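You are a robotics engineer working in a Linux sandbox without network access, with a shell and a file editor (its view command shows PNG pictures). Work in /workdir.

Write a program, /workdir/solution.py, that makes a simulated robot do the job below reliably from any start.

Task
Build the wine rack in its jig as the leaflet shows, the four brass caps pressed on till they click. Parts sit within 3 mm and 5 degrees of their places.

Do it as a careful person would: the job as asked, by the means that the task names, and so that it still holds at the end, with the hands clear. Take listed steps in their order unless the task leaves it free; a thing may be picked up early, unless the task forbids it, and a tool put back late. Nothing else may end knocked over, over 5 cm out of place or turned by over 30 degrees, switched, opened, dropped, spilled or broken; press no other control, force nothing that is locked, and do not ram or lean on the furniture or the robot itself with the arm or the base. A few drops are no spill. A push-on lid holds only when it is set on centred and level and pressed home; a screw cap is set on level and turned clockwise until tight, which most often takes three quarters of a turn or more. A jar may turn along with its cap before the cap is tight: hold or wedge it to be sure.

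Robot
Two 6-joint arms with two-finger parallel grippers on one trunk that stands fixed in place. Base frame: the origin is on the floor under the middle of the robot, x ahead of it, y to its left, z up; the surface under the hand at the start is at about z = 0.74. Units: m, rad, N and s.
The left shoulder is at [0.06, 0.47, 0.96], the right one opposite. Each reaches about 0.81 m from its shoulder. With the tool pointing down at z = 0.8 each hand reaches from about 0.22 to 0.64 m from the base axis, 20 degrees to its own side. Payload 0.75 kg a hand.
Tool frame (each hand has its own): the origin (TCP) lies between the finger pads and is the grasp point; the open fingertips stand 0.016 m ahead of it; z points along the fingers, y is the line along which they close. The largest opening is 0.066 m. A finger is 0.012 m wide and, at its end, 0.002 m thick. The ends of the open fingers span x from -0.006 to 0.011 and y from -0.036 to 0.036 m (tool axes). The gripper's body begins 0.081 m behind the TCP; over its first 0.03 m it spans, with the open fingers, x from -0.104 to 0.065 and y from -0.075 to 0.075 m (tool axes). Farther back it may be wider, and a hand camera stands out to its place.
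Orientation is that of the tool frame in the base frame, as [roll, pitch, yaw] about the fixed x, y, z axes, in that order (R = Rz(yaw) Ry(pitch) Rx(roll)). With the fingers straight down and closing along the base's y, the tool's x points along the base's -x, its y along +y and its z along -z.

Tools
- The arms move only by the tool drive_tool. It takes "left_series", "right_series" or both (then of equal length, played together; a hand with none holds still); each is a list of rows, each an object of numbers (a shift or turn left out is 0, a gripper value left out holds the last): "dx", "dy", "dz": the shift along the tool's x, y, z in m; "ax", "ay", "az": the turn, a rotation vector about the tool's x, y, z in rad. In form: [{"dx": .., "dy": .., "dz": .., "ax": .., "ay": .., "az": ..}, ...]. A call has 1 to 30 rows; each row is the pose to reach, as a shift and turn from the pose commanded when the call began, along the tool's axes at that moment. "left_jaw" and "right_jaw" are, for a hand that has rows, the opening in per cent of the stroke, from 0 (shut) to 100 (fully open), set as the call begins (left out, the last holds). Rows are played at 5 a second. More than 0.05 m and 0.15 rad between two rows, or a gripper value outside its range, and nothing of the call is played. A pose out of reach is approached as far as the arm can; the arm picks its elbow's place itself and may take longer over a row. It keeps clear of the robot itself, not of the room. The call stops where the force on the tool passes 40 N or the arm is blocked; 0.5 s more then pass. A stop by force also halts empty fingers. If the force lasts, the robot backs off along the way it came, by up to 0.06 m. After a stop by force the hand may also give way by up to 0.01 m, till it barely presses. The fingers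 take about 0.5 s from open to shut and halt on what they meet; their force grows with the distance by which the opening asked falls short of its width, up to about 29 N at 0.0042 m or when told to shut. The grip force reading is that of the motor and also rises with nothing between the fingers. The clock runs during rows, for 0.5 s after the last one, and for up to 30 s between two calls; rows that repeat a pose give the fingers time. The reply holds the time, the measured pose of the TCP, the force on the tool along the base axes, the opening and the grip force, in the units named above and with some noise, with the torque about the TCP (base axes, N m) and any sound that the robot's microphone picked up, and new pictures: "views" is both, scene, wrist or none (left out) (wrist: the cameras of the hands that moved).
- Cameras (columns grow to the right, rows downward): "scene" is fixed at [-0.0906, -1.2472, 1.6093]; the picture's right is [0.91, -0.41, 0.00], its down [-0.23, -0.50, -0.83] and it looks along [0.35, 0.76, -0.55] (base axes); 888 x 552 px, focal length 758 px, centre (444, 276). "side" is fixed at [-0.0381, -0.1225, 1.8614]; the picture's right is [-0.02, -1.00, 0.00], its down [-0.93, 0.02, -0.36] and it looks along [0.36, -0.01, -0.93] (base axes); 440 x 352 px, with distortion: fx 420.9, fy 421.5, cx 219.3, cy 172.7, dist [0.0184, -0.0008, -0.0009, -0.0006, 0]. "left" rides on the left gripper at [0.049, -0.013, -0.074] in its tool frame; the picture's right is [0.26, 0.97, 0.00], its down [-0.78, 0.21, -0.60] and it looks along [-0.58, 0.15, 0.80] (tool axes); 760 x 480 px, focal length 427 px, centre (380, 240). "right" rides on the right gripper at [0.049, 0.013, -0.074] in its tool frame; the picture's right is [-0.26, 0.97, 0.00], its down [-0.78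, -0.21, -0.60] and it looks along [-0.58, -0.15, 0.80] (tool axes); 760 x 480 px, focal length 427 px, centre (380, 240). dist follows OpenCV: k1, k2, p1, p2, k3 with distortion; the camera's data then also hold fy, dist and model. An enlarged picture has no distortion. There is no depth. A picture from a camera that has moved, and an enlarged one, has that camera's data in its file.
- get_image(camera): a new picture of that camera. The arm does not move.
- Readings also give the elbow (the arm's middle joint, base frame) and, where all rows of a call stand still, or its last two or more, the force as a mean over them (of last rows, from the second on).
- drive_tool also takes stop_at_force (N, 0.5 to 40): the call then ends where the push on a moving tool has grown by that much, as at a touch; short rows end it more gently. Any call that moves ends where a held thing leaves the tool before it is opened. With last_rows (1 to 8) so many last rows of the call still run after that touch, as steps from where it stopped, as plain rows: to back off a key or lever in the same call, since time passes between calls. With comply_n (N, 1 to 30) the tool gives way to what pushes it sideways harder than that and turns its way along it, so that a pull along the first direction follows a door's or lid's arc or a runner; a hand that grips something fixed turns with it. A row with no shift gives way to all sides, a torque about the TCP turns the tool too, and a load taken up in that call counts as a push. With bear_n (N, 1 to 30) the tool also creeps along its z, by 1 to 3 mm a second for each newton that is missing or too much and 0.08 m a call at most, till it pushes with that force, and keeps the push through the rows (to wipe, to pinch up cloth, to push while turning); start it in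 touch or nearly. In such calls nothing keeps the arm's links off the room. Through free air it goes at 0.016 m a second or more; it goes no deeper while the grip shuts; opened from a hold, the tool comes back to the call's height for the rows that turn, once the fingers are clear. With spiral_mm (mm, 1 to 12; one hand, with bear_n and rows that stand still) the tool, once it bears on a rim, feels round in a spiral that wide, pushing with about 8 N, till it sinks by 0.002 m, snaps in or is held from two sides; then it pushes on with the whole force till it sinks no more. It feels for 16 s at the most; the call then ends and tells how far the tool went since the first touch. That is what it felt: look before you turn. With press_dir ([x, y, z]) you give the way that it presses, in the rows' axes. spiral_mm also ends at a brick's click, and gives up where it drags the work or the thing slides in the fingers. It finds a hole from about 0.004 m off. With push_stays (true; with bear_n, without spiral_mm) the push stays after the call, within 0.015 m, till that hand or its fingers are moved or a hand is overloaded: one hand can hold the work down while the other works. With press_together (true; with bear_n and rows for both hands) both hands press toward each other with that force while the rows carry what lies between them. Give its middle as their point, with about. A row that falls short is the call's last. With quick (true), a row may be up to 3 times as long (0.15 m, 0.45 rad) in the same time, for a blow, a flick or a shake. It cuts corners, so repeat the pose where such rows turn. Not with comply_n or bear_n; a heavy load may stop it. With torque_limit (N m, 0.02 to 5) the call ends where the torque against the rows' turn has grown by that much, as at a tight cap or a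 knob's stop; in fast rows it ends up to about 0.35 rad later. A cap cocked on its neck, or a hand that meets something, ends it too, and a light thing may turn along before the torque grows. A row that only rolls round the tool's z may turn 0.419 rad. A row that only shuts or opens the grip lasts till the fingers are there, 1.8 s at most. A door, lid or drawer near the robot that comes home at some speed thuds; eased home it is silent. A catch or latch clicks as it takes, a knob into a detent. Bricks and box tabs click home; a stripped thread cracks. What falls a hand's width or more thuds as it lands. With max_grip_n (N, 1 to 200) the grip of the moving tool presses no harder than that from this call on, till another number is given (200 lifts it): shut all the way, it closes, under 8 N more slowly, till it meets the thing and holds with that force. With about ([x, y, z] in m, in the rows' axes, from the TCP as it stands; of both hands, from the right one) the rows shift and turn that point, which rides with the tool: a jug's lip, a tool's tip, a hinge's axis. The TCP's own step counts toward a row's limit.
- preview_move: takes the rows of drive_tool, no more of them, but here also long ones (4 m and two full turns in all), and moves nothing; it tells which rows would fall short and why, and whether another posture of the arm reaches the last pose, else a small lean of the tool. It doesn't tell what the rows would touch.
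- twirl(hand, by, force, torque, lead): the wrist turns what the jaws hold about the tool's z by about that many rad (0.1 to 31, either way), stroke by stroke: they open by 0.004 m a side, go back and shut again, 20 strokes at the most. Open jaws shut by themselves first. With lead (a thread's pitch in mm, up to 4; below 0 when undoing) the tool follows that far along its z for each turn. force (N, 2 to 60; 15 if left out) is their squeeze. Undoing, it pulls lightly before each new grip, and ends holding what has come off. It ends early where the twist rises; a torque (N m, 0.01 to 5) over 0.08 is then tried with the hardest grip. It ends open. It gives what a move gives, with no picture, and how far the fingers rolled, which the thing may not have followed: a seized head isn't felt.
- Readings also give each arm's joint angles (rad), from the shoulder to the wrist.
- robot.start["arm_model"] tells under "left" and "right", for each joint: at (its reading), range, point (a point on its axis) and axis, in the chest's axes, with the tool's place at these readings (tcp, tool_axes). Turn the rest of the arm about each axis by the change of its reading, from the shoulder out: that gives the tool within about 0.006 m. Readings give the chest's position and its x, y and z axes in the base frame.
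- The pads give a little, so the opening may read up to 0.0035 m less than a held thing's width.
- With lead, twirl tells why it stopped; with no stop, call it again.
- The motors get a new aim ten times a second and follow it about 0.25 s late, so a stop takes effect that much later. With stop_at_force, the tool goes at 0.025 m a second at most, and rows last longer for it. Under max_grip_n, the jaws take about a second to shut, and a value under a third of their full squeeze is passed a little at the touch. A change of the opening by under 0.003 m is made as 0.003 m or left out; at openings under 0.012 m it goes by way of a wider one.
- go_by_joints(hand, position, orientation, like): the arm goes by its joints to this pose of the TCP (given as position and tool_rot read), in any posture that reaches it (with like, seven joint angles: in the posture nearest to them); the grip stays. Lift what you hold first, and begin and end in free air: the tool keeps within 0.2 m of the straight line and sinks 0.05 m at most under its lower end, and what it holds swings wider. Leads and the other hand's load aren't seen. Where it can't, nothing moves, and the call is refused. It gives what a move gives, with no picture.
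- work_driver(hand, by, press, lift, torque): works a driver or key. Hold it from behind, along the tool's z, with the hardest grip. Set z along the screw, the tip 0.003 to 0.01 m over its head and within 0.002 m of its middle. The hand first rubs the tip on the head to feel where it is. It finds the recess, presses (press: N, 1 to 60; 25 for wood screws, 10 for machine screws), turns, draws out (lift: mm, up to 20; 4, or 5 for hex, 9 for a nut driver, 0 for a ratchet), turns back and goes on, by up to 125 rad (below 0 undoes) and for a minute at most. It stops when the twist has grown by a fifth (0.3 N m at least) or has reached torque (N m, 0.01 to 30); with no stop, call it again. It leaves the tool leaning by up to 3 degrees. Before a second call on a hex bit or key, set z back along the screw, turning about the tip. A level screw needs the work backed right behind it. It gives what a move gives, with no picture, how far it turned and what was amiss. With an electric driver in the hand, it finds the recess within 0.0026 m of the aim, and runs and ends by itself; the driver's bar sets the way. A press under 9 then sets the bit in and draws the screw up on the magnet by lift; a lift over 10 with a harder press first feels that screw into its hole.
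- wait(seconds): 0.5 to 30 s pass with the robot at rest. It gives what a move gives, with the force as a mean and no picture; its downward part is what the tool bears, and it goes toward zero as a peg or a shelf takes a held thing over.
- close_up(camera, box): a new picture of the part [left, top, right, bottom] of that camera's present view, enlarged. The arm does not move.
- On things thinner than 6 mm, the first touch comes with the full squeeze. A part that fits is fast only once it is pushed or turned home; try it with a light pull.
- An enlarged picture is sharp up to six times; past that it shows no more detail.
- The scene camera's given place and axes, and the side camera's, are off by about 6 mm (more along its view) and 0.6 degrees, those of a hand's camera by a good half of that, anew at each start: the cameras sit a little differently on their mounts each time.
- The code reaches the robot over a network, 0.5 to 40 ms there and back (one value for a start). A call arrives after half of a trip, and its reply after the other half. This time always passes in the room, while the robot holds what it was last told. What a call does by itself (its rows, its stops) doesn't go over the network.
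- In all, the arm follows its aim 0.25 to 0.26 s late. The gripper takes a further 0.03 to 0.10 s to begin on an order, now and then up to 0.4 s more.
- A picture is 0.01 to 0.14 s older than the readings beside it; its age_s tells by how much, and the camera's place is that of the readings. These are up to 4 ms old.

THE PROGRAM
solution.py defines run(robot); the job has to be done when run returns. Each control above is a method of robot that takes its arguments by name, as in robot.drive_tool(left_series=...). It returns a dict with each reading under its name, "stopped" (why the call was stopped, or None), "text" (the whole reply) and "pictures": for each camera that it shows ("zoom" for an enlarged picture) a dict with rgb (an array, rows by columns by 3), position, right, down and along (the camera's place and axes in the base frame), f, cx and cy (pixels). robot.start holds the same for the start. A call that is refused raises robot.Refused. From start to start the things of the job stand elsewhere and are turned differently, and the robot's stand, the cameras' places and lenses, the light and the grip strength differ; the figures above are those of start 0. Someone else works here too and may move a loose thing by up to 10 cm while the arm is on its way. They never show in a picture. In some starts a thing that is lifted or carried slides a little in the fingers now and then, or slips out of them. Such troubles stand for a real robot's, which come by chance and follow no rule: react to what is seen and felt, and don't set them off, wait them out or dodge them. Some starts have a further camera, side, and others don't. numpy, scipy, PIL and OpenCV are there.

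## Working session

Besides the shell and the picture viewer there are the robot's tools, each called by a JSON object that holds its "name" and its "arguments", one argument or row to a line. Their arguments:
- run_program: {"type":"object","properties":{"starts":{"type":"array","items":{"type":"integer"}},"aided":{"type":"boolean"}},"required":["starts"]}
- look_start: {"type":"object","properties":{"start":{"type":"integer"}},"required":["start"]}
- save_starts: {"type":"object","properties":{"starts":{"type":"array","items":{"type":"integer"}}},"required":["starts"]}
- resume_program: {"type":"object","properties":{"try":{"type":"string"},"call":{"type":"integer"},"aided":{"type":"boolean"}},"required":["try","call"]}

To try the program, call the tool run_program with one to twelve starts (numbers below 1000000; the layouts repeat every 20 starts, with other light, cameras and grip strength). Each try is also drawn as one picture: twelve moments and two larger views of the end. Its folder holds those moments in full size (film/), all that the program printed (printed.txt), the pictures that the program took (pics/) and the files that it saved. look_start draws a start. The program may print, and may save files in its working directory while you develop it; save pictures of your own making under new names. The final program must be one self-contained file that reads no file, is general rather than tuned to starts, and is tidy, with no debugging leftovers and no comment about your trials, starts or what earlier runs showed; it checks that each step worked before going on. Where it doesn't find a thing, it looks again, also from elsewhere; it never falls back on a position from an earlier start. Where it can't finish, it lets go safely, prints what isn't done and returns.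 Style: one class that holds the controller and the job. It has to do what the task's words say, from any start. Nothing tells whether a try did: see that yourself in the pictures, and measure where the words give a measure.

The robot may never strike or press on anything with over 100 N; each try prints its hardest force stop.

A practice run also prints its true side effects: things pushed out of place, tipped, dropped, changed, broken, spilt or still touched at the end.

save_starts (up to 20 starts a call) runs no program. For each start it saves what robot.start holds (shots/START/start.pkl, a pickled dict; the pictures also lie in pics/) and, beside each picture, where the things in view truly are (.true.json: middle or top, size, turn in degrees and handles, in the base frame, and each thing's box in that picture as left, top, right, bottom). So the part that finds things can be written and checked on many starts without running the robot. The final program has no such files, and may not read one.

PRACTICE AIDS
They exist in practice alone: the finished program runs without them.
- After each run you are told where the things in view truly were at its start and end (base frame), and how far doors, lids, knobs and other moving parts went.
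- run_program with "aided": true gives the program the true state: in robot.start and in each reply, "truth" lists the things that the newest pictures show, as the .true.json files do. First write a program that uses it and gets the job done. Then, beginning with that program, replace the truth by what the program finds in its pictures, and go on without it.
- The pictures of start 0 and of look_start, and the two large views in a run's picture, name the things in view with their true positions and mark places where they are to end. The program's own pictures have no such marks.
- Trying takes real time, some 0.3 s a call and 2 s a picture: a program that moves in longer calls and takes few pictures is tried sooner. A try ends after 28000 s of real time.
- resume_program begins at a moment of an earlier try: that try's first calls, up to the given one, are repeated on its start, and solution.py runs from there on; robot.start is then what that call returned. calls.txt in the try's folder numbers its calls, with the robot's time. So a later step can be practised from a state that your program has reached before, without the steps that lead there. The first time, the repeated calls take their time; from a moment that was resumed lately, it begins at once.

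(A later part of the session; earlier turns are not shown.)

```bash
cd /workdir/dev; cat src/f_survey.py src/g_plan.py src/h_work.py src/z_end.py
```

```text
    # ------------------------------------------------------------ finding things

    def find_jig(self):
        """Finds the jig, makes it the world's origin and locates both hands by it."""
        for x, y in ((-.1, .17), (-.02, .13), (-.14, .26)):
            views = [self.look_from(arm, np.array([x, side * y, .42]), np.array([x + .1, side * .06, 0]))
                     for arm, side in zip(self.arms, (1, -1))]
            views = [view for view in views if view]
            for view in views:
                self.locate_jaws(view)
            for view in views:
                chance = table_map([view], [], 0)
                for _, pose in oblongs(chance[..., PLY], chance[..., TABLE], *BOARD[:2], YAWS[:30] - 45 * DEG, 1):
                    self.fixtures = [self.jig]
                    self.move_origin(pose)
                    if self.observe([view]):
                        return [self.observe([other]) for other in views if other is not view]
                    self.move_origin(inverse(pose))
                    self.fixtures = []
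        raise RuntimeError('the jig is not to be seen')

    def move_origin(self, pose):
        self.keep_out[0].pose = inverse(pose) @ self.keep_out[0].pose
        for arm in self.arms:
            arm.stand = inverse(pose) @ arm.stand
            self.pose_arm(arm)

    def tour(self, stations):
        """Views of the table from stations on the left (eye x, y, z and target x, y), mirrored on the right."""
        views = []
        for arm, side in zip(self.arms, (1, -1)):
            self.make_way(self.other(arm))
            for x, y, z, tx, ty in stations:
                view = self.look_from(arm, np.array([x, side * y, z]), np.array([tx, side * ty, 0]))
                if view:
                    self.locate_jaws(view)
                    self.observe([view])
                    views.append(self.freeze(view))
        return views

    def match(self, views, things, scenery):
        """Fits a guessed thing, and those that ride on it, to the views; tells how well they show there."""
        thing, scenery = things[0], scenery + things
        shown = [len(samples(view, things, scenery, 14).point) for view in views]
        best = [views[k] for k in np.argsort(shown)[::-1][:3] if shown[k] > .2 * max(shown)]
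        if not best:
            return 0
        guess = thing.pose
        search(best[0], things, scenery, [thing], self.rng, 400)
        result = fit(best, things, scenery, [thing], [guess], (8, 5, 3, 3))
        thing.cov = result.cov[thing] + lying(thing.pose, 1.5, .5)
        notches = notches_agree(views, thing, scenery) if thing.kind in BARS else 0
        return result.support * np.mean([filled(best, each, scenery) for each in things]) ** .5 * (1 + notches / 2)

    def find_posts(self, views):
        """Finds the holder with the posts in it."""
        chance, tries = table_map(views, self.things(), TABLE_Z + HOLDER[2] * MM), []
        wood = chance[..., PLY] + chance[..., BEECH] + chance[..., OAK] / 2
        for _, spot in oblongs(wood, chance[..., TABLE], *HOLDER[1::-1], YAWS, 4):
            pose = shift(z=TABLE_Z + HOLDER[2] * MM) @ spot @ turn(2, 90 * DEG)
            holder = body('holder', pose, lying(pose, 10, 3))
            things = [holder] + [body('post', shift(y=y * MM), parent=holder) for y in HOLDER_HOLES]
            tries.append((self.match(views, things, self.things()), things))
        score, things = max(tries, key=lambda row: row[0], default=(0, None))
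        if score > SURE:
            self.holder = things[0]
            self.fixtures.append(self.holder)
            self.loose += [body('post', world(post), spread((1, 1, .3), (.4, .4, .01))) for post in things[1:]]

    def find_walls(self, views):
        """Keeps the arms off the leaflet and the other cards, which lean back from the far side of the table."""
        chance = table_map(views, self.things(), TABLE_Z)
        self.ground = cv2.morphologyEx(np.uint8(chance[..., TABLE] > .5), cv2.MORPH_CLOSE, np.ones((17, 17))) > 0
        card = (cv2.blur(chance[..., CARD], (3, 2)) > .6) & (MAP_GRID[..., 0] > BOARD[0] / 2 * MM)
        strips = card.reshape(len(card), -1, 5).any(2)
        feet = np.where(strips.any(0), MAP_GRID[strips.argmax(0), 0, 0] - 8 * MM, MAP_GRID[-1, 0, 0])
        feet = np.floor(np.minimum(feet, np.median(feet)) / .005) * .005
        firsts = np.flatnonzero(np.diff(feet, prepend=0))
        self.keep_out = [Frame(shift(feet[a], MAP_GRID[0, 5 * a, 1], TABLE_Z) @ turn(1, CARD_LEAN),
                               shape=blocks_shape(((0, 0, 0), (200, 20 * (b - a), 400))))
                         for a, b in zip(firsts, [*firsts[1:], len(feet)])]

    def lacking(self, kind):
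        return sum(each.kind == kind for each in SEATS) - sum(thing.kind == kind for thing in self.things())

    def find_parts(self, views):
        """Looks in the views for the bars and caps that aren't known."""
        for kinds in (('rail', 'cross'), ('middle', 'key'), ('cap',)):
            count, shape = sum(map(self.lacking, kinds)), SHAPES[kinds[0]]
            if count <= 0:
                continue
            size = (shape.hi - shape.lo) / MM
            chance, tries = table_map(views, self.things() + self.keep_out, TABLE_Z + .7 * size[2] * MM), []
            yaws = YAWS if size[0] > size[1] else [0]
            for _, spot in oblongs(chance[..., shape.material], chance[..., TABLE], *size[:2], yaws, count + 3):
                pose = shift(z=TABLE_Z - shape.lo[2]) @ spot
                guesses = [body(kind, pose, lying(pose, 10, 2)) for kind in kinds]
                tries.append(max([(self.match(views, [guess], self.things()), guess) for guess in guesses],
                                 key=lambda row: row[0]))
            for score, part in sorted(tries, key=lambda row: -row[0]):
                if score > SURE and self.lacking(part.kind) > 0 and self.apart(part):
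                    self.loose.append(part)

    def apart(self, part):
        """Whether a part's body is free of all known things."""
        points = carry(world(part), part.shape.filling)[None]
        return clearance(points, np.zeros(points.shape[1]), [t for t in self.things() if t is not part])[0] > -2 * MM

    # ------------------------------------------------------------ planning

    def stance_costs(self, arm, handling, jaws, obstacles, worst=1):
        """What it costs to take or leave a part with the jaws at these poses; infinite from worst mm amiss."""
        stages = [shift(z=.03) @ jaws]
        if obstacles:
            stages += [jaws @ shift(z=-share * handling.back) for share in (0, .5, 1)]
        q, short = self.joints_for(arm, np.array(stages))
        short = short.max(0) / MM
        costs = np.where(short > worst - 1, np.inf, strain(q).max(0) + short)
        for stage in q[1:] if obstacles else ():
            use = np.isfinite(costs)
            room = self.room(arm, stage[use], handling.opening, obstacles, enough=5 * MM) / MM
            costs[use] += np.where(room < -worst, np.inf, (1 - room / 5) ** 2)
        return costs

    def site_costs(self, handling, poses, obstacles=()):
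        """The costs of having a part at a pose, or at each of several: by arm, pose, symmetric turn and grip."""
        jaws = (poses[..., None, :, :] @ handling.turns)[..., None, :, :] @ handling.grips
        return np.array([self.stance_costs(arm, handling, jaws, obstacles) for arm in self.arms]) + handling.costs / 2

    def best_move(self, part, handling, taking, leaving, target):
        """The cheapest arm and grip for a move, from the costs at its two ends."""
        costs = taking + leaving.min(1, keepdims=True)
        a, turned, k = np.unravel_index(costs.argmin(), costs.shape)
        return Record(cost=costs.min(), arm=self.arms[a], part=part, target=target,
                      grip=handling.turns[turned] @ handling.grips[k])

    def scene_at(self, index, without=None):
        """The obstacles that there will be when a seat's turn comes."""
        wanted = {each.kind for each in SEATS[index:]}
        present = [thing for thing in self.obstacles()
                   if thing is not without and (thing not in self.loose or thing.kind in wanted)]
        return present + [body(each.kind, each.pose) for each in SEATS[len(self.built):index]]

    def assign(self, kind):
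        """The direct moves that fill the open seats of a kind most cheaply, in the seats' order."""
        handling, parts = HANDLING[kind], [part for part in self.loose if part.kind == kind]
        moves = []
        for index in [k for k in range(len(self.built), len(SEATS)) if SEATS[k].kind == kind][:len(parts)]:
            if not moves or SEATS[index - 1].kind != kind:
                takings = [self.site_costs(handling, world(part), self.scene_at(index, part)) for part in parts]
            leaving = self.site_costs(handling, SEATS[index].pose, self.scene_at(index))
            moves.append([self.best_move(part, handling, taking, leaving, SEATS[index])
                          for part, taking in zip(parts, takings)])
        costs = np.array([[min(move.cost, 2 * DETOUR) for move in row] for row in moves]).reshape(len(moves), len(parts))
        costs[:1] += [[10 * np.isinf(move.cost) * (kind == 'post') for move in row] for row in moves[:1]]
        return [moves[i][k] for i, k in zip(*linear_sum_assignment(costs))]

    def skewed_grip(self, part, obstacles):
        """A way to hold, a little askew, a part that no square grip reaches."""
        handling, bar = HANDLING[part.kind], part.kind in BARS
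        lo = np.array([-np.pi, -.09 * bar, 2 * MM, -45 * DEG, -15 * DEG])
        hi = np.array([np.pi, .09 * bar, 6 * MM, 45 * DEG, 15 * DEG])
        choices = []
        for arm in self.arms:
            trials = self.rng.uniform(lo, hi, (1500, 5))
            for scale in (.06, .04, .02, .01, 0):
                yaws = np.round(trials[:, 0] / np.pi) * np.pi if bar else trials[:, 0]
                grips = turn(2, yaws) @ np.array([grip_pose(part.kind, *row[1:]) for row in trials])
                costs = self.stance_costs(arm, handling, world(part) @ grips, obstacles, 15 if scale else 2)
                costs += (trials[:, 4] / hi[4]) ** 2 + (trials[:, 2] / hi[2]) ** 2 + (trials[:, 1] / .1) ** 2
                best = np.argsort(costs)[:30]
                trials = np.clip(np.tile(trials[best], (8, 1)) + scale * (hi - lo) * self.rng.normal(size=(240, 5)), lo, hi)
            choices.append((grips[best[0]], costs[best[0]]))
        grips, costs = map(np.array, zip(*choices))
        taking = np.full((2, len(handling.turns), 2), np.inf)
        taking[[0, 1], 0, [0, 1]] = costs
        return Record(**{**vars(handling), 'grips': grips, 'costs': np.zeros(2)}), taking

    def free_spots(self, part, obstacles):
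        """Poses on the table at which the part would lie clear of everything."""
        shape = part.shape
        places = MAP_GRID[::6, ::6][self.ground[::6, ::6]]
        poses = np.array([shift(x, y, TABLE_Z - shape.lo[2]) @ turn(2, 90 * DEG) for x, y in places])
        points = carry(poses, skin(box(shape.lo - [.008, .008, 0], shape.hi + [.008, .008, 0]), .015))
        cells = np.clip((points[..., :2] - MAP_GRID[0, 0]) // MAP_CELL, 0, np.array(self.ground.shape) - 1).astype(int)
        others = [thing for thing in obstacles if thing not in (part, self.table)]
        clear = clearance(points, np.zeros(points.shape[1]), others) > 5 * MM
        return poses[clear & self.ground[cells[..., 0], cells[..., 1]].all(1)]

    def detour(self, part, target):
        """The move to a spot on the table from which the part can go on to its seat when that one's turn comes."""
        index = [each is target for each in SEATS].index(True)
        now, later = self.scene_at(len(self.built), part), self.scene_at(index, part)
        square = handling = HANDLING[part.kind]
        taking = self.site_costs(handling, world(part), now)
        if taking.min() > 2 * DETOUR:
            handling, taking = min((handling, taking), self.skewed_grip(part, now), key=lambda way: way[1].min())
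        best, spots = Record(cost=np.inf), self.free_spots(part, now + later)
        if taking.min() == np.inf or not len(spots):
            return best
        leaving = self.site_costs(square, target.pose, later).min(1, keepdims=True)
        estimate = sum((self.site_costs(way, spots) + end[:, None]).min((0, 2, 3))
                       for way, end in ((handling, taking.min(1, keepdims=True)), (square, leaving)))
        estimate += DETOUR + np.linalg.norm(spots[:, :2, 3] - world(part)[:2, 3], axis=1) / 2
        for _ in range(25):
            k = estimate.argmin()
            if estimate[k] + .2 >= best.cost:
                break
            move = self.best_move(part, handling, taking, self.site_costs(handling, spots[k], now),
                                  Record(kind=part.kind, pose=spots[k], depth=0))
            move.cost += DETOUR + (self.site_costs(square, spots[k], later) + leaving).min()
            best = move if move.cost < best.cost else best
            estimate += np.linalg.norm(spots[:, :2, 3] - spots[k, :2, 3], axis=1) < .05
            estimate[k] = np.inf
        return best

    def plan(self):
        """The next move: one that brings out a part which the growing rack would shut in, or one for the next seat."""
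        kind = SEATS[len(self.built)].kind
        for later in ('cap', *BARS) if kind == 'post' else ('cap',):
            if later not in self.handy and later != kind:
                awkward = [move for move in self.assign(later) if move.cost > 2 * DETOUR]
                for move in awkward:
                    detour = self.detour(move.part, move.target)
                    if detour.cost < move.cost:
                        return detour
                if not awkward:
                    self.handy.add(later)
        for move in self.assign(kind)[:1]:
            if move.cost > 2 * DETOUR and kind != 'post':
                move = min(move, self.detour(move.part, move.target), key=lambda each: each.cost)
            if move.cost < np.inf:
                return move
        return None

    # ------------------------------------------------------------ taking a part

    def take(self, move):
        """Picks a part up; tells whether the hand holds it."""
        arm, part, handling = move.arm, move.part, HANDLING[move.part.kind]
        marks = carry(part.pose, part.shape.marks)
        hover = self.joints_for(arm, part.pose @ move.grip @ shift(z=-handling.back))[0]
        if not self.travel(arm, hover, handling.opening):
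            return False
        view = self.picture(arm)
        self.locate_jaws(view)
        if not self.observe([view], part):
            self.loose.remove(part)
            return False
        if np.linalg.norm(carry(part.pose, part.shape.marks) - marks, axis=1).max() > 5 * MM:
            return False
        grasp = part.pose @ move.grip
        if self.settle(arm, grasp @ shift(z=-handling.back / 2), 2 * MM, 2) and self.settle(arm, grasp, 1.2 * MM, 3):
            self.set_jaws(arm, 0)
            if self.grips(arm, part):
                return self.lift(arm, part, move.grip)
            self.set_jaws(arm, handling.opening)
        self.withdraw(arm, handling)
        return False

    @staticmethod
    def grips(arm, part):
        return -4.5 * MM < arm.width - HANDLING[part.kind].width < 3 * MM

    def lift(self, arm, part, grip):
        """Raises the gripped part, which squares itself between the pads; tells whether it shows in the hand."""
        pose = inverse(world(arm.jaws)) @ part.pose
        closing = pose[:3, :3] @ unit(grip[:3, 1] * [part.kind not in BARS, 1, 0])
        part.pose = PAD @ step_pose(np.r_[0, 0, 0, np.cross(closing, [0, 1, 0])]) @ inverse(PAD) @ pose
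        part.pose[1, 3] = 0
        self.loose.remove(part)
        part.parent, arm.held, arm.grip.pose, arm.grip.cov = arm.grip, part, shift(), TAKEN
        self.drive(arm, self.line(arm, shift(z=(40 if part.kind == 'post' else 25) * MM) @ world(arm.jaws)), False)
        return self.grips(arm, part) and self.observe([self.picture(arm)], part)

    def withdraw(self, arm, handling):
        self.drive(arm, self.line(arm, world(arm.jaws) @ shift(z=-handling.back)), False)

    # ------------------------------------------------------------ putting it in its place

    def place_for(self, target):
        """A seat's pose, shifted and turned to suit the parts below it as they were seen."""
        marks = carry(target.pose, SHAPES[target.kind].marks)
        below = np.concatenate([carry(part.pose, part.shape.marks) for part in self.built[::-1]] + [np.ones((1, 3))])
        distance = np.linalg.norm(marks[:, None] + [0, 0, target.depth] - below, axis=2)
        meets = distance.min(1) < 25 * MM
        if not meets.any():
            return target.pose
        levers = marks[meets] - marks[meets].mean(0)
        offsets = (below[distance.argmin(1)] - marks)[meets] * [1, 1, 0]
        yaw = np.cross(levers, offsets)[:, 2].sum() / ((levers ** 2).sum() + 1e-6)
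        return shift(*offsets.mean(0)) @ target.pose @ turn(2, yaw)

    def post_watcher(self, arm, marks, postures):
        """Takes an arm to where it sees the marks, clear of the other arm in these postures; tells whether it is."""
        worker, focus, crowd = self.other(arm), marks.mean(0), []
        for q in postures:
            frames, jaws = self.true_links(worker, q), self.jaws_at(worker, q)
            poses = [jaws @ part.pose for part in worker.fingers + [worker.palm]] + [frames[3], frames[1]]
            crowd.append([Frame(pose, shape=part.shape) for pose, part in zip(poses, self.parts_of(worker))])
        toward = np.arctan2(*(arm.base.pose[:3, 3] - focus)[1::-1])
        eyes = [focus + carry(turn(2, toward + side * DEG) @ turn(1, -rise * DEG), [distance, 0, 0])
                for side in range(-60, 61, 20) for rise in (30, 42, 55) for distance in (.24, .29, .34)]
        q = np.r_[[arm.q], self.viewpoints(arm, eyes, focus, 17 * DEG)]
        q = q[self.room(arm, q, arm.width, sum(crowd, []), enough=.05) > .035]
        cameras = self.true_links(arm, q)[6] @ arm.camera.pose
        local = carry(inverse(cameras), marks)
        pixels = local[..., :2] / local[..., 2:] * arm.lens.f + arm.lens.centre
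        bare = cast(Record(**vars(arm.lens), blinds=arm.fingers), pixels.reshape(-1, 2) + [0, 30], [])[2] < 0
        framed = ((pixels > 40) & (pixels < arm.lens.size - 40)).all(2) & bare.reshape(pixels.shape[:2])
        sights = cameras[:, None, :3, 3] - marks
        rays = marks[:, None] + unit(sights)[:, :, None] * np.arange(.03, .2, .01)[:, None]
        shut = [part for part in self.built if part.kind == 'post'] + crowd[0]
        free = clearance(rays.reshape(-1, *rays.shape[2:]), np.zeros(rays.shape[2]), shut).reshape(framed.shape)
        cost = (2 * (1 - framed * np.clip(free / .01, 0, 1)).mean(1) + 5 * np.linalg.norm(sights, axis=2).mean(1)
                + np.abs(unit(sights)[..., 2] - .6).mean(1) + strain(q) / 2 + .03 * np.abs(q - arm.q).sum(1)
                - .3 * (q == arm.q).all(1))
        return any((goal == arm.q).all() or self.travel(arm, goal) for goal in q[np.argsort(cost)[:4]])

    def inspect(self, arm, part, watcher, thorough=False):
        """Looks at a part from the working hand and, enlarged, from the watching one; tells whether it shows."""
        views = [self.picture(arm)]
        if watcher:
            marks = carry(world(part), box(part.shape.lo, part.shape.hi))
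            pixels = project(watcher.lens, marks)[0]
            zoom = np.clip((watcher.lens.size / (np.ptp(pixels, axis=0) + 100)).min(), 1, 2.2)
            views.append(self.picture(watcher, (pixels.min(0) + pixels.max(0)) / 2, zoom))
        return self.observe(views, part, thorough)

    def put(self, move):
        """Carries the held part to its place and sets it in; tells whether it is there."""
        arm, target = move.arm, move.target
        part, handling = arm.held, HANDLING[target.kind]
        stances = target.pose @ handling.turns @ inverse(arm.grip.pose @ part.pose)
        turned = handling.turns[self.stance_costs(arm, handling, stances, self.obstacles(), 8).argmin()]

        def goal(height):
            return shift(z=height) @ self.place_for(target) @ turned @ inverse(arm.grip.pose @ part.pose)

        postures = self.joints_for(arm, np.array([goal(target.depth), goal(target.depth + 25 * MM), goal(0),
                                                  goal(0) @ shift(z=-handling.back)]))[0]
        if not self.travel(arm, postures[1]):
            return False
        marks = carry(shift(z=target.depth) @ target.pose, part.shape.marks)
        watcher = self.other(arm) if target.depth and self.post_watcher(self.other(arm), marks, postures) else None
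        if not self.inspect(arm, part, watcher):
            return False
        self.settle(arm, goal(target.depth + 6 * MM), 1.5 * MM, 2)
        for _ in range(8):
            if not (self.grips(arm, part) and self.inspect(arm, part, watcher)):
                return False
            if self.enter(arm, goal, target, watcher) and self.lower(arm, goal, target, watcher):
                return self.release(arm, target, target.pose @ turned, watcher)
            rise = self.miss(arm, goal(target.depth + 5 * MM))[:, 2].max()
            self.drive(arm, self.line(arm, shift(z=max(rise, 0)) @ world(arm.jaws)), False)
        return False

    def enter(self, arm, goal, target, watcher):
        """Dips the held part lightly into its seat, anew from above where it meets a rim; tells whether it is in."""
        entry, aside = max(target.depth - 5 * MM, -1 * MM), np.zeros(2)
        for attempt in range(5):
            over, down = [shift(*aside) @ goal(height) for height in (target.depth + 3 * MM, entry)]
            self.drive(arm, np.r_[self.line(arm, over), self.line(arm, down, 3 * MM, over)], False)
            miss = self.miss(arm, goal(entry))
            if -miss[:, 2].mean() < 2.7 * MM:
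                return self.reached(arm, goal, entry, watcher)
            aside += np.clip(.7 * miss.mean(0)[:2], -2 * MM, 2 * MM)
        return False

    def reached(self, arm, goal, height, watcher):
        """Whether the pictures show both ends of the held part down at a height over its seat."""
        return self.inspect(arm, arm.held, watcher, True) and -self.miss(arm, goal(height))[:, 2].min() < 2.7 * MM

    def lower(self, arm, goal, target, watcher):
        """Lets the held part down from the mouth of its seat; tells whether it is home."""
        for _ in range(3):
            if -self.miss(arm, goal(0))[:, 2].min() < 1.5 * MM:
                return True
            self.drive(arm, self.line(arm, goal(-1 * MM), 5 * MM), False)
            if self.reached(arm, goal, 0, watcher):
                return True
        return False

    def release(self, arm, target, pose, watcher):
        """Lets go of the held part and draws back; tells whether the part stays at the pose."""
        part, handling = arm.held, HANDLING[target.kind]
        part.pose, part.cov, part.parent, arm.held = world(part), spread(1.5, 1), None, None
        self.loose.append(part)
        self.set_jaws(arm, handling.opening)
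        self.withdraw(arm, handling)
        if not self.inspect(arm, part, watcher, True):
            self.loose.remove(part)
            return False
        off = np.abs(carry(part.pose, part.shape.marks) - carry(pose, part.shape.marks)).max()
        if target.depth and off < 3 * MM:
            self.loose.remove(part)
            self.built.append(part)
            self.seats[part], part.cov = Frame(pose), SEATED
        return not target.depth or part in self.built

    # ------------------------------------------------------------ the job

    def survey(self, stations):
        views = self.tour(stations)
        if self.holder is None:
            self.find_posts(views)
            self.find_walls(views)
        self.find_parts(views)

    def build(self):
        setbacks = 0
        while len(self.built) < len(SEATS):
            if any(self.lacking(kind) > 0 for kind in HANDLING):
                self.survey(STATIONS)
            move = self.plan()
            if move and self.take(move) and self.put(move):
                setbacks = 0
            else:
                setbacks += 1
            if setbacks > 2 or any(arm.held for arm in self.arms):
                raise RuntimeError('a step failed')

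    def run(self):
        self.find_jig()
        self.survey(STATIONS)
        self.build()


def run(robot):
    RackBuilder(robot).run()
```

```bash
cd /workdir/dev; cat w_dev.py; echo ------; cat w_x.py; echo -----; cat use.sh mk.sh res.sh lg.sh ed.py om.py; ls ../runs
```

```text
import pickle, time, sys, types, os, traceback, io
_m=types.ModuleType('rackdev'); _m.Frame=Frame; Frame.__module__='rackdev'; sys.modules['rackdev']=_m
class _P(pickle.Pickler):
    def persistent_id(self,o):
        if isinstance(o,Record):
            for k,v in SHAPES.items():
                if o is v: return ('shape',k)
            for k,v in enumerate(SEATS):
                if o is v: return ('seat',k)
class _U(pickle.Unpickler):
    def persistent_load(self,p): return SHAPES[p[1]] if p[0]=='shape' else SEATS[p[1]]
class Counter:
    def __init__(s,robot,log): s.r=robot; s.n=0; s.log=log; s.start=robot.start; s.Refused=robot.Refused; s.t=0; s.all=[]; s.drives=[]
    def __getattr__(s,name):
        def call(**k):
            s.n+=1; w=time.time(); r=getattr(s.r,name)(**k); s.t=r.get('time',s.t); s.last=r
            s.all.append((s.n,name,time.time()-w,k,{a:b for a,b in r.items() if a!='pictures'},{c:camera_pose(p) for c,p in r.get('pictures',{}).items()}))
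            if r.get('stopped'): s.log('   STOP',name,r['stopped'])
            for l in r['text'].split('\n'):
                if 'sound' in l.lower() or 'click' in l.lower() or 'thud' in l.lower(): s.log('   SOUND',l[:200])
            return r
        return call
def mm(v): return str((np.asarray(v)/MM).round(1).tolist()).replace(' ','')
def overlay(view,things):
    im=np.ascontiguousarray(view.rgb[...,::-1].astype(np.uint8))
    s=samples(view,things,things,5)
    for p,k in zip(s.pixel,s.thing): cv2.circle(im,(int(round(p[0]*16)),int(round(p[1]*16))),8,(255,0,255) if things[k].parent else (255,255,0),-1,cv2.LINE_AA,4)
    return im
class Dev(RackBuilder):
    def log(self,*a): print('%d %.0f'%(self.robot.n,self.robot.t),*a,file=self.f,flush=True)
    def state(self): return {k:v for k,v in vars(self).items() if k not in('robot','f','dip')}|dict(calls=self.robot.n)
    def save(self,name,extra=None):
        with open(name,'wb') as f: _P(f).dump((self.state(),extra))
    def shows(self,views,part,result):
        k=self.things().index(part); self.note+=' [sup %.2f part %d/%d fill %.2f]'%(result.support,result.found[:,k].sum(),result.due[:,k].sum(),filled(views,part,self.things()))
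        return super().shows(views,part,result)
    def observe(self,views,part=None,thorough=False):
        e=[v.arm.hand.pose for v in views]; t=time.process_time(); self.note=''
        if KEEP and part: self.save('obs%d.pkl'%self.robot.n,([Record(**{**vars(v),'chance':None,'rgb':cv2.imencode('.jpg',v.rgb.astype(np.uint8),[1,97])[1]}) for v in views],part,thorough))
        if part: mover=part.parent or part; p=mover.pose
        ok=super().observe(views,part,thorough)
        out=[]
        for v,x in zip(views,e):
            d=pose_step(inverse(x)@v.arm.hand.pose); out.append('%s %.1fmm %.2fd'%(v.arm.name[0],np.linalg.norm(d[:3])/MM,np.linalg.norm(d[3:])/DEG))
        if part: d=pose_step(inverse(p)@mover.pose); out.append('part %s %s'%(mm(d[:3]),(d[3:]/DEG).round(1).tolist()))
        self.log('  obs',ok,*out,self.note,'%.1fs'%(time.process_time()-t))
        ims=[cv2.resize(overlay(v,self.things()),(760,480)) for v in views]
        cv2.imwrite('o%04d.jpg'%self.robot.n,np.hstack(ims),[1,85])
        return ok
    def settle(self,arm,goal,*a):
        n=self.robot.n; ok=super().settle(arm,goal,*a); m=self.miss(arm,goal); self.log('  settle',ok,self.robot.n-n,mm(m[[0,-1]])); return ok
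    def enter(self,arm,goal,target,watcher):
        self.dip=lambda:self.log('  dip',mm(self.miss(arm,goal(target.depth))[[0,-1]]))
        self.dip()
        ok=super().enter(arm,goal,target,watcher); del self.dip; self.log(' enter',ok,mm(self.miss(arm,goal(target.depth))[[0,-1]])); return ok
    def drive(self,arm,path,learning=True,**k):
        q0,f0=arm.q.copy(),arm.friction.copy()
        r=super().drive(arm,path,learning,**k)
        self.robot.drives.append((self.robot.n,arm.name,q0,np.array(path),f0,arm.q.copy(),learning,bool(arm.held),None if arm.aim is None else arm.aim.copy()))
        if hasattr(self,'dip'): self.dip()
        return r
    def lower(self,arm,goal,target,watcher):
        ok=super().lower(arm,goal,target,watcher); self.log(' lower',ok,mm(self.miss(arm,goal(0))[[0,-1]])); return ok
    def release(self,arm,target,pose,watcher):
        p=arm.held; ok=super().release(arm,target,pose,watcher); self.log(' release',ok,mm((carry(p.pose,p.shape.marks)-carry(pose,p.shape.marks))[[0,-1]])); return ok
    def post_watcher(self,arm,marks,postures):
        t=time.process_time(); ok=super().post_watcher(arm,marks,postures); self.log(' watcher',ok,mm(world(arm.camera)[:3,3]-marks.mean(0)),'%.1fs'%(time.process_time()-t)); return ok
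    def travel(self,arm,goal,width=None):
        ok=super().travel(arm,goal,width)
        if not ok: self.log('  travel failed',arm.name,(arm.q-goal).round(2))
        return ok
    def plan(self):
        self.save('state%d.pkl'%self.robot.n); pickle.dump(self.robot.all,open('all.pkl','wb')); pickle.dump(self.robot.drives,open('drives.pkl','wb'))
        if len(self.built)>=UNTIL: raise SystemError('until')
        t=time.process_time(); m=super().plan()
        if m is None: self.log('PLAN none'); return m
        g=m.grip@PAD
        self.log('PLAN',len(self.built),m.part.kind,m.arm.name,'cost %.1f tilt %.0f roll %.0f'%(m.cost,np.degrees(np.arctan2(g[2,0],-g[2,2])),np.degrees(g[2,1])),'at',mm(g[:3,3]),'from',mm(m.part.pose[:3,3]),'to',mm(m.target.pose[:3,3]),'%.1fs'%(time.process_time()-t)); return m
    def take(self,move):
        ok=super().take(move); self.log(' take',ok,'width',mm(move.arm.width)); return ok
    def survey(self,*a):
        super().survey(*a); self.log('survey',{k:self.lacking(k) for k in HANDLING})
    def __init__(self,robot):
        self.f=open('dbg.txt','w'); r=Counter(robot,self.log)
        if RESUME:
            vars(self).update(_U(open(RESUME,'rb')).load()[0]); self.robot=r; r.n=self.calls
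        else:
            self.robot=r; super().__init__(r)
    def go(self):
        try: self.build() if RESUME else self.run()
        except Exception: self.log(traceback.format_exc()[-1200:])
        pickle.dump(self.robot.all,open('all.pkl','wb')); pickle.dump(self.robot.drives,open('drives.pkl','wb')); self.log('END built',len(self.built),'cpu %.0f'%time.process_time()); print('built',len(self.built))
RESUME=None
KEEP=False
UNTIL=99
def run(robot): Dev(robot).go()
------

import pickle, time, sys, types, os, traceback, io
_m=types.ModuleType('rackdev'); _m.Frame=Frame; Frame.__module__='rackdev'; sys.modules['rackdev']=_m
class _P(pickle.Pickler):
    def persistent_id(self,o):
        if isinstance(o,Record):
            for k,v in SHAPES.items():
                if o is v: return ('shape',k)
            for k,v in enumerate(SEATS):
                if o is v: return ('seat',k)
class _U(pickle.Unpickler):
    def persistent_load(self,p): return SHAPES[p[1]] if p[0]=='shape' else SEATS[p[1]]
class Counter:
    def __init__(s,robot,log): s.r=robot; s.n=0; s.log=log; s.start=robot.start; s.Refused=robot.Refused; s.t=0; s.all=[]; s.drives=[]
    def __getattr__(s,name):
        def call(**k):
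            s.n+=1; w=time.time(); r=getattr(s.r,name)(**k); s.t=r.get('time',s.t); s.last=r
            s.all.append((s.n,name,time.time()-w,k,{a:b for a,b in r.items() if a!='pictures'},{c:camera_pose(p) for c,p in r.get('pictures',{}).items()}))
            if r.get('stopped'): s.log('   STOP',name,r['stopped'])
            for l in r['text'].split('\n'):
                if 'sound' in l.lower() or 'click' in l.lower() or 'thud' in l.lower(): s.log('   SOUND',l[:200])
            return r
        return call
def mm(v): return str((np.asarray(v)/MM).round(1).tolist()).replace(' ','')
def overlay(view,things):
    im=np.ascontiguousarray(view.rgb[...,::-1].astype(np.uint8))
    s=samples(view,things,things,5)
    for p,k in zip(s.pixel,s.thing): cv2.circle(im,(int(round(p[0]*16)),int(round(p[1]*16))),8,(255,0,255) if things[k].parent else (255,255,0),-1,cv2.LINE_AA,4)
    return im
class Dev(RackBuilder):
    def log(self,*a): print('%d %.0f'%(self.robot.n,self.robot.t),*a,file=self.f,flush=True)
    def state(self): return {k:v for k,v in vars(self).items() if k not in('robot','f','dip')}|dict(calls=self.robot.n)
    def save(self,name,extra=None):
        with open(name,'wb') as f: _P(f).dump((self.state(),extra))
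    def shows(self,views,part,result):
        k=self.things().index(part); self.note+=' [sup %.2f part %d/%d fill %.2f]'%(result.support,result.found[:,k].sum(),result.due[:,k].sum(),filled(views,part,self.things()))
        return super().shows(views,part,result)
    def observe(self,views,part=None,thorough=False):
        e=[v.arm.hand.pose for v in views]; t=time.process_time(); self.note=''
        if KEEP and part: self.save('obs%d.pkl'%self.robot.n,([Record(**{**vars(v),'chance':None,'rgb':cv2.imencode('.jpg',v.rgb.astype(np.uint8),[1,97])[1]}) for v in views],part,thorough))
        if part: mover=part.parent or part; p=mover.pose
        ok=super().observe(views,part,thorough)
        out=[]
        for v,x in zip(views,e):
            d=pose_step(inverse(x)@v.arm.hand.pose); out.append('%s %.1fmm %.2fd'%(v.arm.name[0],np.linalg.norm(d[:3])/MM,np.linalg.norm(d[3:])/DEG))
        if part: d=pose_step(inverse(p)@mover.pose); out.append('part %s %s'%(mm(d[:3]),(d[3:]/DEG).round(1).tolist()))
        self.log('  obs',ok,*out,self.note,'%.1fs'%(time.process_time()-t))
        ims=[cv2.resize(overlay(v,self.things()),(760,480)) for v in views]
        cv2.imwrite('o%04d.jpg'%self.robot.n,np.hstack(ims),[1,85])
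        return ok
    def settle(self,arm,goal,*a):
        n=self.robot.n; ok=super().settle(arm,goal,*a); m=self.miss(arm,goal); self.log('  settle',ok,self.robot.n-n,mm(m[[0,-1]])); return ok
    def enter(self,arm,goal,target,watcher):
        self.dip=lambda:self.log('  dip',mm(self.miss(arm,goal(target.depth))[[0,-1]]))
        self.dip()
        ok=super().enter(arm,goal,target,watcher); del self.dip; self.log(' enter',ok,mm(self.miss(arm,goal(target.depth))[[0,-1]])); return ok
    def drive(self,arm,path,learning=True,**k):
        q0,f0=arm.q.copy(),arm.friction.copy()
        r=super().drive(arm,path,learning,**k)
        self.robot.drives.append((self.robot.n,arm.name,q0,np.array(path),f0,arm.q.copy(),learning,bool(arm.held),None if arm.aim is None else arm.aim.copy()))
        if hasattr(self,'dip'): self.dip()
        return r
    def lower(self,arm,goal,target,watcher):
        ok=super().lower(arm,goal,target,watcher); self.log(' lower',ok,mm(self.miss(arm,goal(0))[[0,-1]])); return ok
    def release(self,arm,target,pose,watcher):
        p=arm.held; ok=super().release(arm,target,pose,watcher); self.log(' release',ok,mm((carry(p.pose,p.shape.marks)-carry(pose,p.shape.marks))[[0,-1]])); return ok
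    def post_watcher(self,arm,marks,postures):
        t=time.process_time(); ok=super().post_watcher(arm,marks,postures); self.log(' watcher',ok,mm(world(arm.camera)[:3,3]-marks.mean(0)),'%.1fs'%(time.process_time()-t)); return ok
    def travel(self,arm,goal,width=None):
        ok=super().travel(arm,goal,width)
        if not ok: self.log('  travel failed',arm.name,(arm.q-goal).round(2))
        return ok
    def plan(self):
        self.save('state%d.pkl'%self.robot.n); pickle.dump(self.robot.all,open('all.pkl','wb')); pickle.dump(self.robot.drives,open('drives.pkl','wb'))
        if len(self.built)>=UNTIL: raise SystemError('until')
        t=time.process_time(); m=super().plan()
        if m is None: self.log('PLAN none'); return m
        g=m.grip@PAD
        self.log('PLAN',len(self.built),m.part.kind,m.arm.name,'cost %.1f tilt %.0f roll %.0f'%(m.cost,np.degrees(np.arctan2(g[2,0],-g[2,2])),np.degrees(g[2,1])),'at',mm(g[:3,3]),'from',mm(m.part.pose[:3,3]),'to',mm(m.target.pose[:3,3]),'%.1fs'%(time.process_time()-t)); return m
    def take(self,move):
        ok=super().take(move); self.log(' take',ok,'width',mm(move.arm.width)); return ok
    def survey(self,*a):
        super().survey(*a); self.log('survey',{k:self.lacking(k) for k in HANDLING})
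    def __init__(self,robot):
        self.f=open('dbg.txt','w'); r=Counter(robot,self.log)
        if RESUME:
            vars(self).update(_U(open(RESUME,'rb')).load()[0]); self.robot=r; r.n=self.calls
        else:
            self.robot=r; super().__init__(r)
    def go(self):
        try: self.build() if RESUME else self.run()
        except Exception: self.log(traceback.format_exc()[-1200:])
        pickle.dump(self.robot.all,open('all.pkl','wb')); pickle.dump(self.robot.drives,open('drives.pkl','wb')); self.log('END built',len(self.built),'cpu %.0f'%time.process_time()); print('built',len(self.built))
RESUME=None
KEEP=False
UNTIL=99
def run(robot): Dev(robot).go()
class X(Dev):
    def enter(self,arm,goal,target,watcher):
        def rep(tag,r):
            self.log(tag,mm(self.miss(arm,goal(0))[0]),(pose_step(inverse(goal(0))@world(arm.jaws))[3:]/DEG).round(1),r[arm.name+'_contact_force'],r[arm.name+'_width'],r['text'].split('\n')[-1][:80] if 'chest axes' not in r['text'].split('\n')[-1] else '')
        self.settle(arm,goal(target.depth+3*MM),.6*MM,4)
        k=self.k
        for h in (5,3,1) if k%2 else (5,3,1,-2,-6,-10,-15,-20,-26,-32,-40):
            r=self.drive(arm,self.line(arm,goal(h*MM),5*MM),False); rep('h %d'%h,r)
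            if 'click' in r['text'].lower() or r['stopped']: break
        if k%2:
            for f in (6,12,18,24,30):
                down=(world(arm.jaws)[:3,:3].T@[0,0,-1]).tolist()
                r=self.play(arm,[arm.q if arm.aim is None else arm.aim]*10,bear_n=f,press_dir=down); rep('bear %d'%f,r); self.log(r['text'][:0],[l for l in r['text'].split('\n') if not l.startswith(('left','right','chest','time'))])
                if 'click' in r['text'].lower() or r['stopped']: break
            self.sync(arm)
        self.inspect(arm,arm.held,watcher,True); rep('seen',r)
        r=self.drive(arm,self.line(arm,world(arm.jaws)),False); rep('relaxed',r)
        return True
    def lower(self,*a): return True
    def place_for(self,target): return self.post.pose@shift(z=123*MM)
    def build(self):
        posts=[p for p in self.loose if p.kind=='post']; caps=[p for p in self.loose if p.kind=='cap']; h=HANDLING['cap']
        for self.k,self.post in enumerate(posts):
            self.post.pose=shift(*self.post.pose[:3,3])
            t=Record(kind='cap',pose=self.place_for(None),depth=8*MM)
            obs=self.obstacles()
            m=min([self.best_move(c,h,self.site_costs(h,c.pose,[o for o in obs if o is not c]),self.site_costs(h,t.pose,obs),t) for c in caps],key=lambda m:m.cost)
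            self.log('MOVE',m.cost,m.arm.name)
            if m.cost>50: continue
            caps.remove(m.part)
            if (self.take(m) or self.take(m)): self.put(m)
            if m.arm.held: break
def run(robot): X(robot).go()
-----
#!/bin/sh
cd /workdir/dev && ./mk.sh && cat rack.py $1 > ../solution.py
#!/bin/sh
cd /workdir/dev && cat src/[a-z]_*.py > rack.py
#!/bin/sh
# res.sh folder call [extra python]
cd /workdir/dev && ./use.sh ${W:-w_dev.py} && printf "RESUME='/workdir/runs/$1/state$2.pkl'\n$3\n" >> ../solution.py
#!/bin/sh
# short view of a dbg log
grep -v 'obs True' /workdir/runs/$1/dbg.txt | grep -v 'settle True' | cut -c1-${2:-170}
def sub(f,*pairs):
    s=open('/workdir/dev/src/'+f).read()
    for a,b in pairs:
        assert a in s,a
        s=s.replace(a,b)
    open('/workdir/dev/src/'+f,'w').write(s)
def between(f,a,b,new):
    s=open('/workdir/dev/src/'+f).read(); i=s.index(a); j=s.index(b,i) if b else len(s)
    open('/workdir/dev/src/'+f,'w').write(s[:i]+new+s[j:])
import sys,cv2,numpy as np
# om.py out scale files...
out,scale=sys.argv[1],float(sys.argv[2]); tiles=[]
for f in sys.argv[3:]:
    im=cv2.imread(f)
    for k in range(0,im.shape[1],760):
        t=im[:,k:k+760].copy(); t=cv2.resize(t,(760,480)); cv2.putText(t,f.split('/')[-1],(5,20),0,.6,(0,255,255),2); tiles.append(t)
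cols=2 if scale>.7 else 3
while len(tiles)%cols: tiles.append(tiles[0]*0)
im=np.vstack([np.hstack(tiles[i:i+cols]) for i in range(0,len(tiles),cols)])
cv2.imwrite(out,cv2.resize(im,None,fx=scale,fy=scale,interpolation=cv2.INTER_AREA))
002_start0
003_start0
004_start0
005_start0
006_start0
006_start20
007_start0
008_start0
009_start0
010_start0
011_start1
011_start10
011_start2
011_start3
011_start4
011_start5
011_start6
011_start7
011_start8
011_start9
012_start1
012_start2
013_start2
014_start2
015_start2
016_start2
017_start1
017_start3
```

View /workdir/start0/pics/000_scene.png

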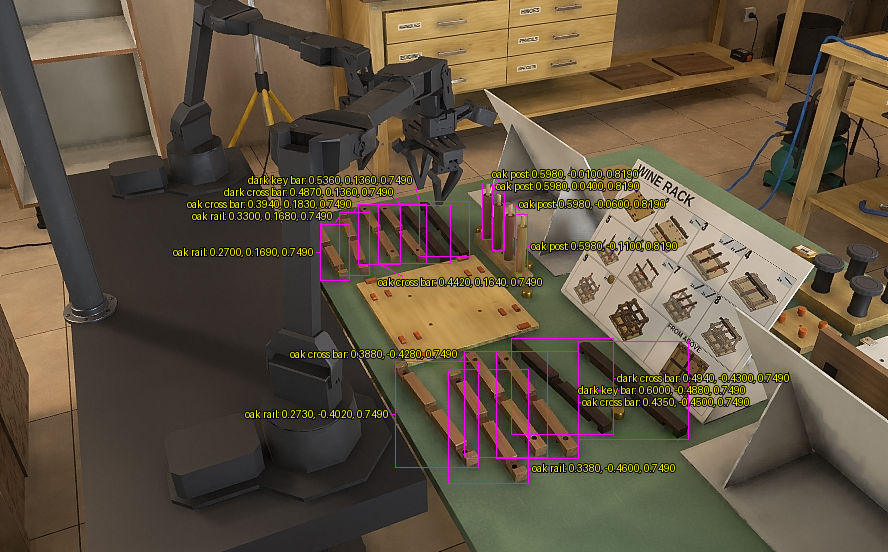

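```bash
cd /workdir; dev/lg.sh 017_start1 200 | head -80; dev/lg.sh 017_start3 200 | head -90; cat dev/a18.py
```

```text
15 24   obs False l 0.0mm 0.00d  0.0s
27 45   obs False r 0.0mm 0.00d  0.0s
29 48 survey {'rail': 0, 'cross': 0, 'middle': 0, 'key': 0, 'post': 0, 'cap': 0}
29 48 MOVE inf left
29 48 MOVE inf left
29 48 MOVE 1.5703573858778235 right
39 86  take True width 20.5
42 96  watcher True [29.5,204.9,115.5] 0.2s
46 100   settle False 2 [[-0.5,2.0,5.7],[-0.5,2.0,5.7]]
52 106   settle False 4 [[4.4,3.9,3.2],[4.4,3.9,3.2]]
53 107 h 5 [3.8,3.6,-7.7] [0.1 0.1 0.2] [-20.6, -18.4, 0.0] 0.0203 
54 108 h 3 [4.9,2.1,-6.3] [-0.2  0.  -0.1] [-21.1, -18.9, -0.3] 0.0203 
55 110 h 1 [4.1,3.6,-1.4] [ 0.1 -0.2  0.3] [-18.4, -17.3, -0.6] 0.0203 
56 111 h -2 [2.9,1.4,-0.8] [-0.3 -0.4 -0. ] [18.5, 15.8, 6.1] 0.0203 
57 112 h -6 [2.2,1.7,-0.6] [-0.  -0.4  0.2] [-20.2, -18.8, 1.4] 0.0203 
58 114 h -10 [0.6,-0.1,-0.3] [-0.3 -1.1 -0.4] [10.7, 10.3, 7.7] 0.0203 
59 116 h -15 [0.0,-0.4,-0.3] [-0.4 -1.3  0.3] [-18.9, -16.3, 4.3] 0.0203 
60 118 h -20 [-0.5,-1.0,-0.2] [-0.2 -1.9  0.2] [-16.6, -15.4, 5.9] 0.0203 
61 120 h -26 [-3.3,-3.5,0.4] [-0.5 -2.9  0.1] [-3.0, -2.7, 8.6] 0.0203 
62 122 h -32 [-4.1,-2.2,1.6] [-0.3 -3.   0.3] [16.3, 14.6, 12.3] 0.0203 heard: snap
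63 125 h -40 [-6.4,-3.1,2.3] [-0.2 -3.8  0.4] [10.8, 9.3, 14.3] 0.0203 
65 125 seen [-0.6,-0.6,-0.0] [-0.3  5.8  0.5] [10.8, 9.3, 14.3] 0.0203 
66 129 relaxed [1.7,1.6,-2.8] [-0.2  6.   0.4] [-19.1, -19.5, 0.5] 0.0203 
70 132   obs False r 0.0mm 0.00d l 0.0mm 0.00d part [0.0,0.0,0.0] [0.0, 0.0, 0.0]  [sup 0.55 part 27/130 fill 0.63] [sup 0.56 part 41/130 fill 0.81] [sup 0.57 part 49/128 fill 0.79] [sup 0.55 part 28/
70 132  release False [[5.0,2.7,2.9],[5.0,2.7,2.9]]
70 132 MOVE 0.9253632414628339 right
79 149  take True width 20.3
80 153  watcher True [21.7,253.4,110.8] 0.1s
90 163   settle False 4 [[1.2,0.7,7.6],[1.2,0.7,7.6]]
91 164 h 5 [0.3,-0.1,-2.4] [ 0.1  0.2 -0.1] [-5.7, -5.0, -3.7] 0.0203 
92 165 h 3 [-0.3,-0.1,-2.2] [ 0.2 -0.1 -0.1] [20.9, 16.1, 1.8] 0.0203 
93 167 h 1 [0.0,0.2,-3.9] [ 0.1  0.1 -0. ] [-14.9, -11.1, -2.4] 0.0203 
94 169 bear 6 [-5.0,-2.7,-2.3] [-0.  -2.3  0.1] [-3.6, -0.9, 7.8] 0.0203 
94 169  []
95 172 bear 12 [-10.8,-2.8,-1.2] [-0.1 -4.2  0.2] [7.5, 5.9, 14.4] 0.0203 
95 172  []
96 174 bear 18 [-14.4,-4.4,1.6] [-0.2 -5.6  0.3] [1.0, 0.7, 18.1] 0.0203 heard: snap
96 174  ['heard: snap']
97 177 bear 24 [-18.9,-6.0,8.6] [-0.3 -7.6  0.6] [-1.2, -0.3, 24.8] 0.0195 
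97 177  []
98 180 bear 30 [-25.0,-6.0,18.5] [-0.3 -9.8  0.8] [-4.1, -2.5, 31.3] 0.0177 
98 180  []
101 180   obs False r 0.0mm 0.00d l 0.0mm 0.00d part [-0.0,0.0,0.0] [0.0, -0.0, 0.0]  [sup 0.48 part 8/70 fill 0.11] [sup 0.49 part 16/69 fill 0.44] [sup 0.49 part 43/107 fill 0.70] [sup 0.49 part 18/
101 180 seen [-25.2,-6.6,17.5] [ -0.4 -10.    0.6] [-4.1, -2.5, 31.3] 0.0177 
102 185 relaxed [-25.1,-7.2,16.6] [ -0.3 -10.2   0.4] [5.3, 4.8, -1.4] 0.0177 
106 188   obs False r 0.0mm 0.00d l 0.0mm 0.00d part [0.0,0.0,0.0] [-0.0, -0.0, 0.0]  [sup 0.51 part 8/95 fill 0.35] [sup 0.51 part 10/101 fill 0.41] [sup 0.52 part 20/113 fill 0.29] [sup 0.52 part 9/
106 188  release False [[25.0,7.2,-16.6],[25.0,7.2,-16.6]]
106 188 END built 0 cpu 49
15 25   obs False l 0.0mm 0.00d  0.0s
27 46   obs False r 0.0mm 0.00d  0.1s
29 50 survey {'rail': 0, 'cross': 0, 'middle': 0, 'key': 0, 'post': 0, 'cap': 0}
29 50 MOVE inf left
29 50 MOVE inf left
29 50 MOVE 1.433833181486512 right
38 87  take True width 20.7
41 98  watcher True [34.9,204.5,112.6] 0.1s
45 102   settle False 2 [[1.0,1.8,9.4],[1.0,1.8,9.4]]
51 108   settle False 4 [[0.6,1.0,8.5],[0.6,1.0,8.5]]
52 109 h 5 [-0.4,0.3,-6.7] [-0.  -0.1 -0.1] [-9.8, -8.2, -2.0] 0.0207 
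53 110 h 3 [0.7,-1.7,-7.2] [-0.1 -0.   0.1] [-5.3, -3.9, -0.2] 0.0207 
54 112 h 1 [-1.0,0.0,-2.5] [ 0.4 -0.4 -0.1] [22.2, 19.4, 3.5] 0.0207 
55 113 h -2 [-1.3,-1.2,-1.2] [-0.2 -0.7  0.1] [16.6, 14.6, 1.1] 0.0206 
56 114 h -6 [-2.7,-0.5,-1.2] [ 0.1 -1.2 -0.1] [3.4, 1.6, 2.3] 0.0206 
57 116 h -10 [-1.4,-0.4,-1.1] [ 0.1 -1.   0.4] [-26.9, -23.6, -0.3] 0.0206 
58 117 h -15 [-1.9,-0.5,0.5] [ 0.1 -1.5  0.3] [-4.6, -5.7, 3.8] 0.0203 
59 119 h -20 [-2.0,-2.3,0.4] [-0.4 -1.8 -0.1] [-6.5, -4.7, 3.9] 0.0203 
60 121 h -26 [-4.9,-1.8,1.3] [-0.1 -2.2  0.1] [-12.5, -12.0, 5.9] 0.0202 
61 124 h -32 [-5.7,-1.9,3.2] [-0.2 -3.  -0.1] [-7.3, -6.3, 6.8] 0.0202 heard: snap
62 126 h -40 [-8.6,-4.7,4.0] [-0.2 -3.8  0.1] [22.1, 20.0, 12.2] 0.0202 
64 126   obs False r 0.0mm 0.00d l 0.0mm 0.00d part [-0.0,0.0,0.0] [0.0, -0.0, 0.0]  [sup 0.48 part 34/97 fill 0.76] [sup 0.47 part 32/95 fill 0.68] [sup 0.48 part 33/93 fill 0.75] [sup 0.47 part 33/9
64 126 seen [-8.6,-4.7,4.0] [-0.2 -3.8  0.1] [22.1, 20.0, 12.2] 0.0202 
65 130 relaxed [-9.7,-5.1,-2.1] [-0.4 -4.2 -0. ] [-26.2, -23.1, 0.1] 0.0202 
69 133  release True [[0.2,1.7,0.6],[0.2,1.7,0.6]]
69 133 MOVE 0.6423117426813919 right
80 152  take True width 20.9
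82 158  watcher True [34.4,249.9,121.3] 0.2s
92 168   settle False 4 [[1.5,0.7,2.4],[1.5,0.7,2.4]]
93 170 h 5 [-0.2,0.4,-3.0] [0.1 0.2 0.2] [-9.3, -6.3, -4.6] 0.0209 
94 171 h 3 [-0.9,-0.3,-4.1] [-0.  -0.1  0.1] [-10.2, -8.2, -3.0] 0.0209 
95 172 h 1 [-1.3,-0.3,-5.0] [-0.  -0.2 -0.3] [-18.9, -13.7, -2.8] 0.0209 
96 174 bear 6 [-6.7,-4.4,-2.6] [-0.1 -2.6  0.1] [5.2, 3.7, 9.0] 0.0209 
96 174  []
97 177 bear 12 [-10.5,-6.4,-0.7] [-0.2 -4.5  0.1] [9.7, 6.7, 14.5] 0.0209 
97 177  []
98 180 bear 18 [-13.0,-8.2,10.4] [-0.2 -5.5  0.2] [10.8, 7.6, 17.0] 0.0195 heard: snap
98 180  ['heard: snap']
99 182 bear 24 [-17.5,-11.4,16.4] [-0.3 -7.9  0.5] [9.0, 5.7, 24.7] 0.0172 
99 182  []
100 185 bear 30 [-22.5,-14.7,23.8] [ -0.3 -10.4   0.1] [5.6, 3.5, 32.3] 0.0161 
100 185  []
103 185   obs False r 0.0mm 0.00d l 0.0mm 0.00d part [0.0,-0.0,0.0] [-0.0, 0.0, 0.0]  [sup 0.49 part 7/57 fill 0.00] [sup 0.49 part 9/54 fill 0.00] [sup 0.48 part 5/82 fill 0.00] [sup 0.49 part 9/55 f
103 185 seen [-23.1,-14.8,23.1] [ -0.2 -10.8  -0.2] [5.6, 3.5, 32.3] 0.0161 
104 190 relaxed [-22.7,-14.8,22.2] [ -0.4 -10.3  -0.3] [-27.6, -22.7, -1.5] 0.0161 
108 193   obs False r 0.0mm 0.00d l 0.0mm 0.00d part [-0.0,-0.0,-0.0] [-0.0, -0.0, 0.0]  [sup 0.53 part 7/97 fill 0.02] [sup 0.53 part 8/101 fill 0.08] [sup 0.54 part 10/66 fill 0.00] [sup 0.55 part 1
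108 193  release False [[22.8,14.6,-22.2],[22.8,14.6,-22.2]]
108 193 END built 1 cpu 50
from a17 import *
def levers(q,p):
    fr=links(q)[:6]; return np.array([np.cross(T[:3,a],p-T[:3,3]) for T,a in zip(fr,JOINT_AXES)])
C=np.array([[.1,0,2.2,0],[-4.6,-18.3,10.1,11.2],[-5,-6.2,7.7,0],[-.9,-83,3.1,0],[.2,-53,3.3,0],[.4,0,3.6,0]])
for f,lo,hi in (('017_start1',53,63),('017_start3',52,62)):
    A={a[0]:a for a in pickle.load(open('../runs/'+f+'/all.pkl','rb'))}
    for n,name,q0,aims,q1,F in rows('../runs/'+f):
        if lo<=n<=hi:
            m=moments(q1)@[1,.5,.5,.3,1.]; mid=C[:,0]+C[:,1]*m; half=C[:,2]+C[:,3]*abs(m)
            L=levers(q1,carry(links(q1)[6],[0,0,.011]))
            if n==hi: print('levers z',L[:,2].round(3),'half',half.round(0),'q',q1.round(2))
            print(n,((aims[-2]-q1)*1e3-mid).round(0),((aims[-1]-q1)*1e3-mid).round(0),F,A[n][4][name+'_wrist_torque'])
    for n in range(92,101):
        a=A[n]
        if 'bear_n' in a[3]: q=posture(inverse(shift(.06,-.47,.96))@RackBuilder.reading(a[4],'right'),.6057)[0]; print(n,q.round(3),a[4]['right_contact_force'],levers(q,carry(links(q)[6],[0,0,.011]))[:,2].round(3))
```

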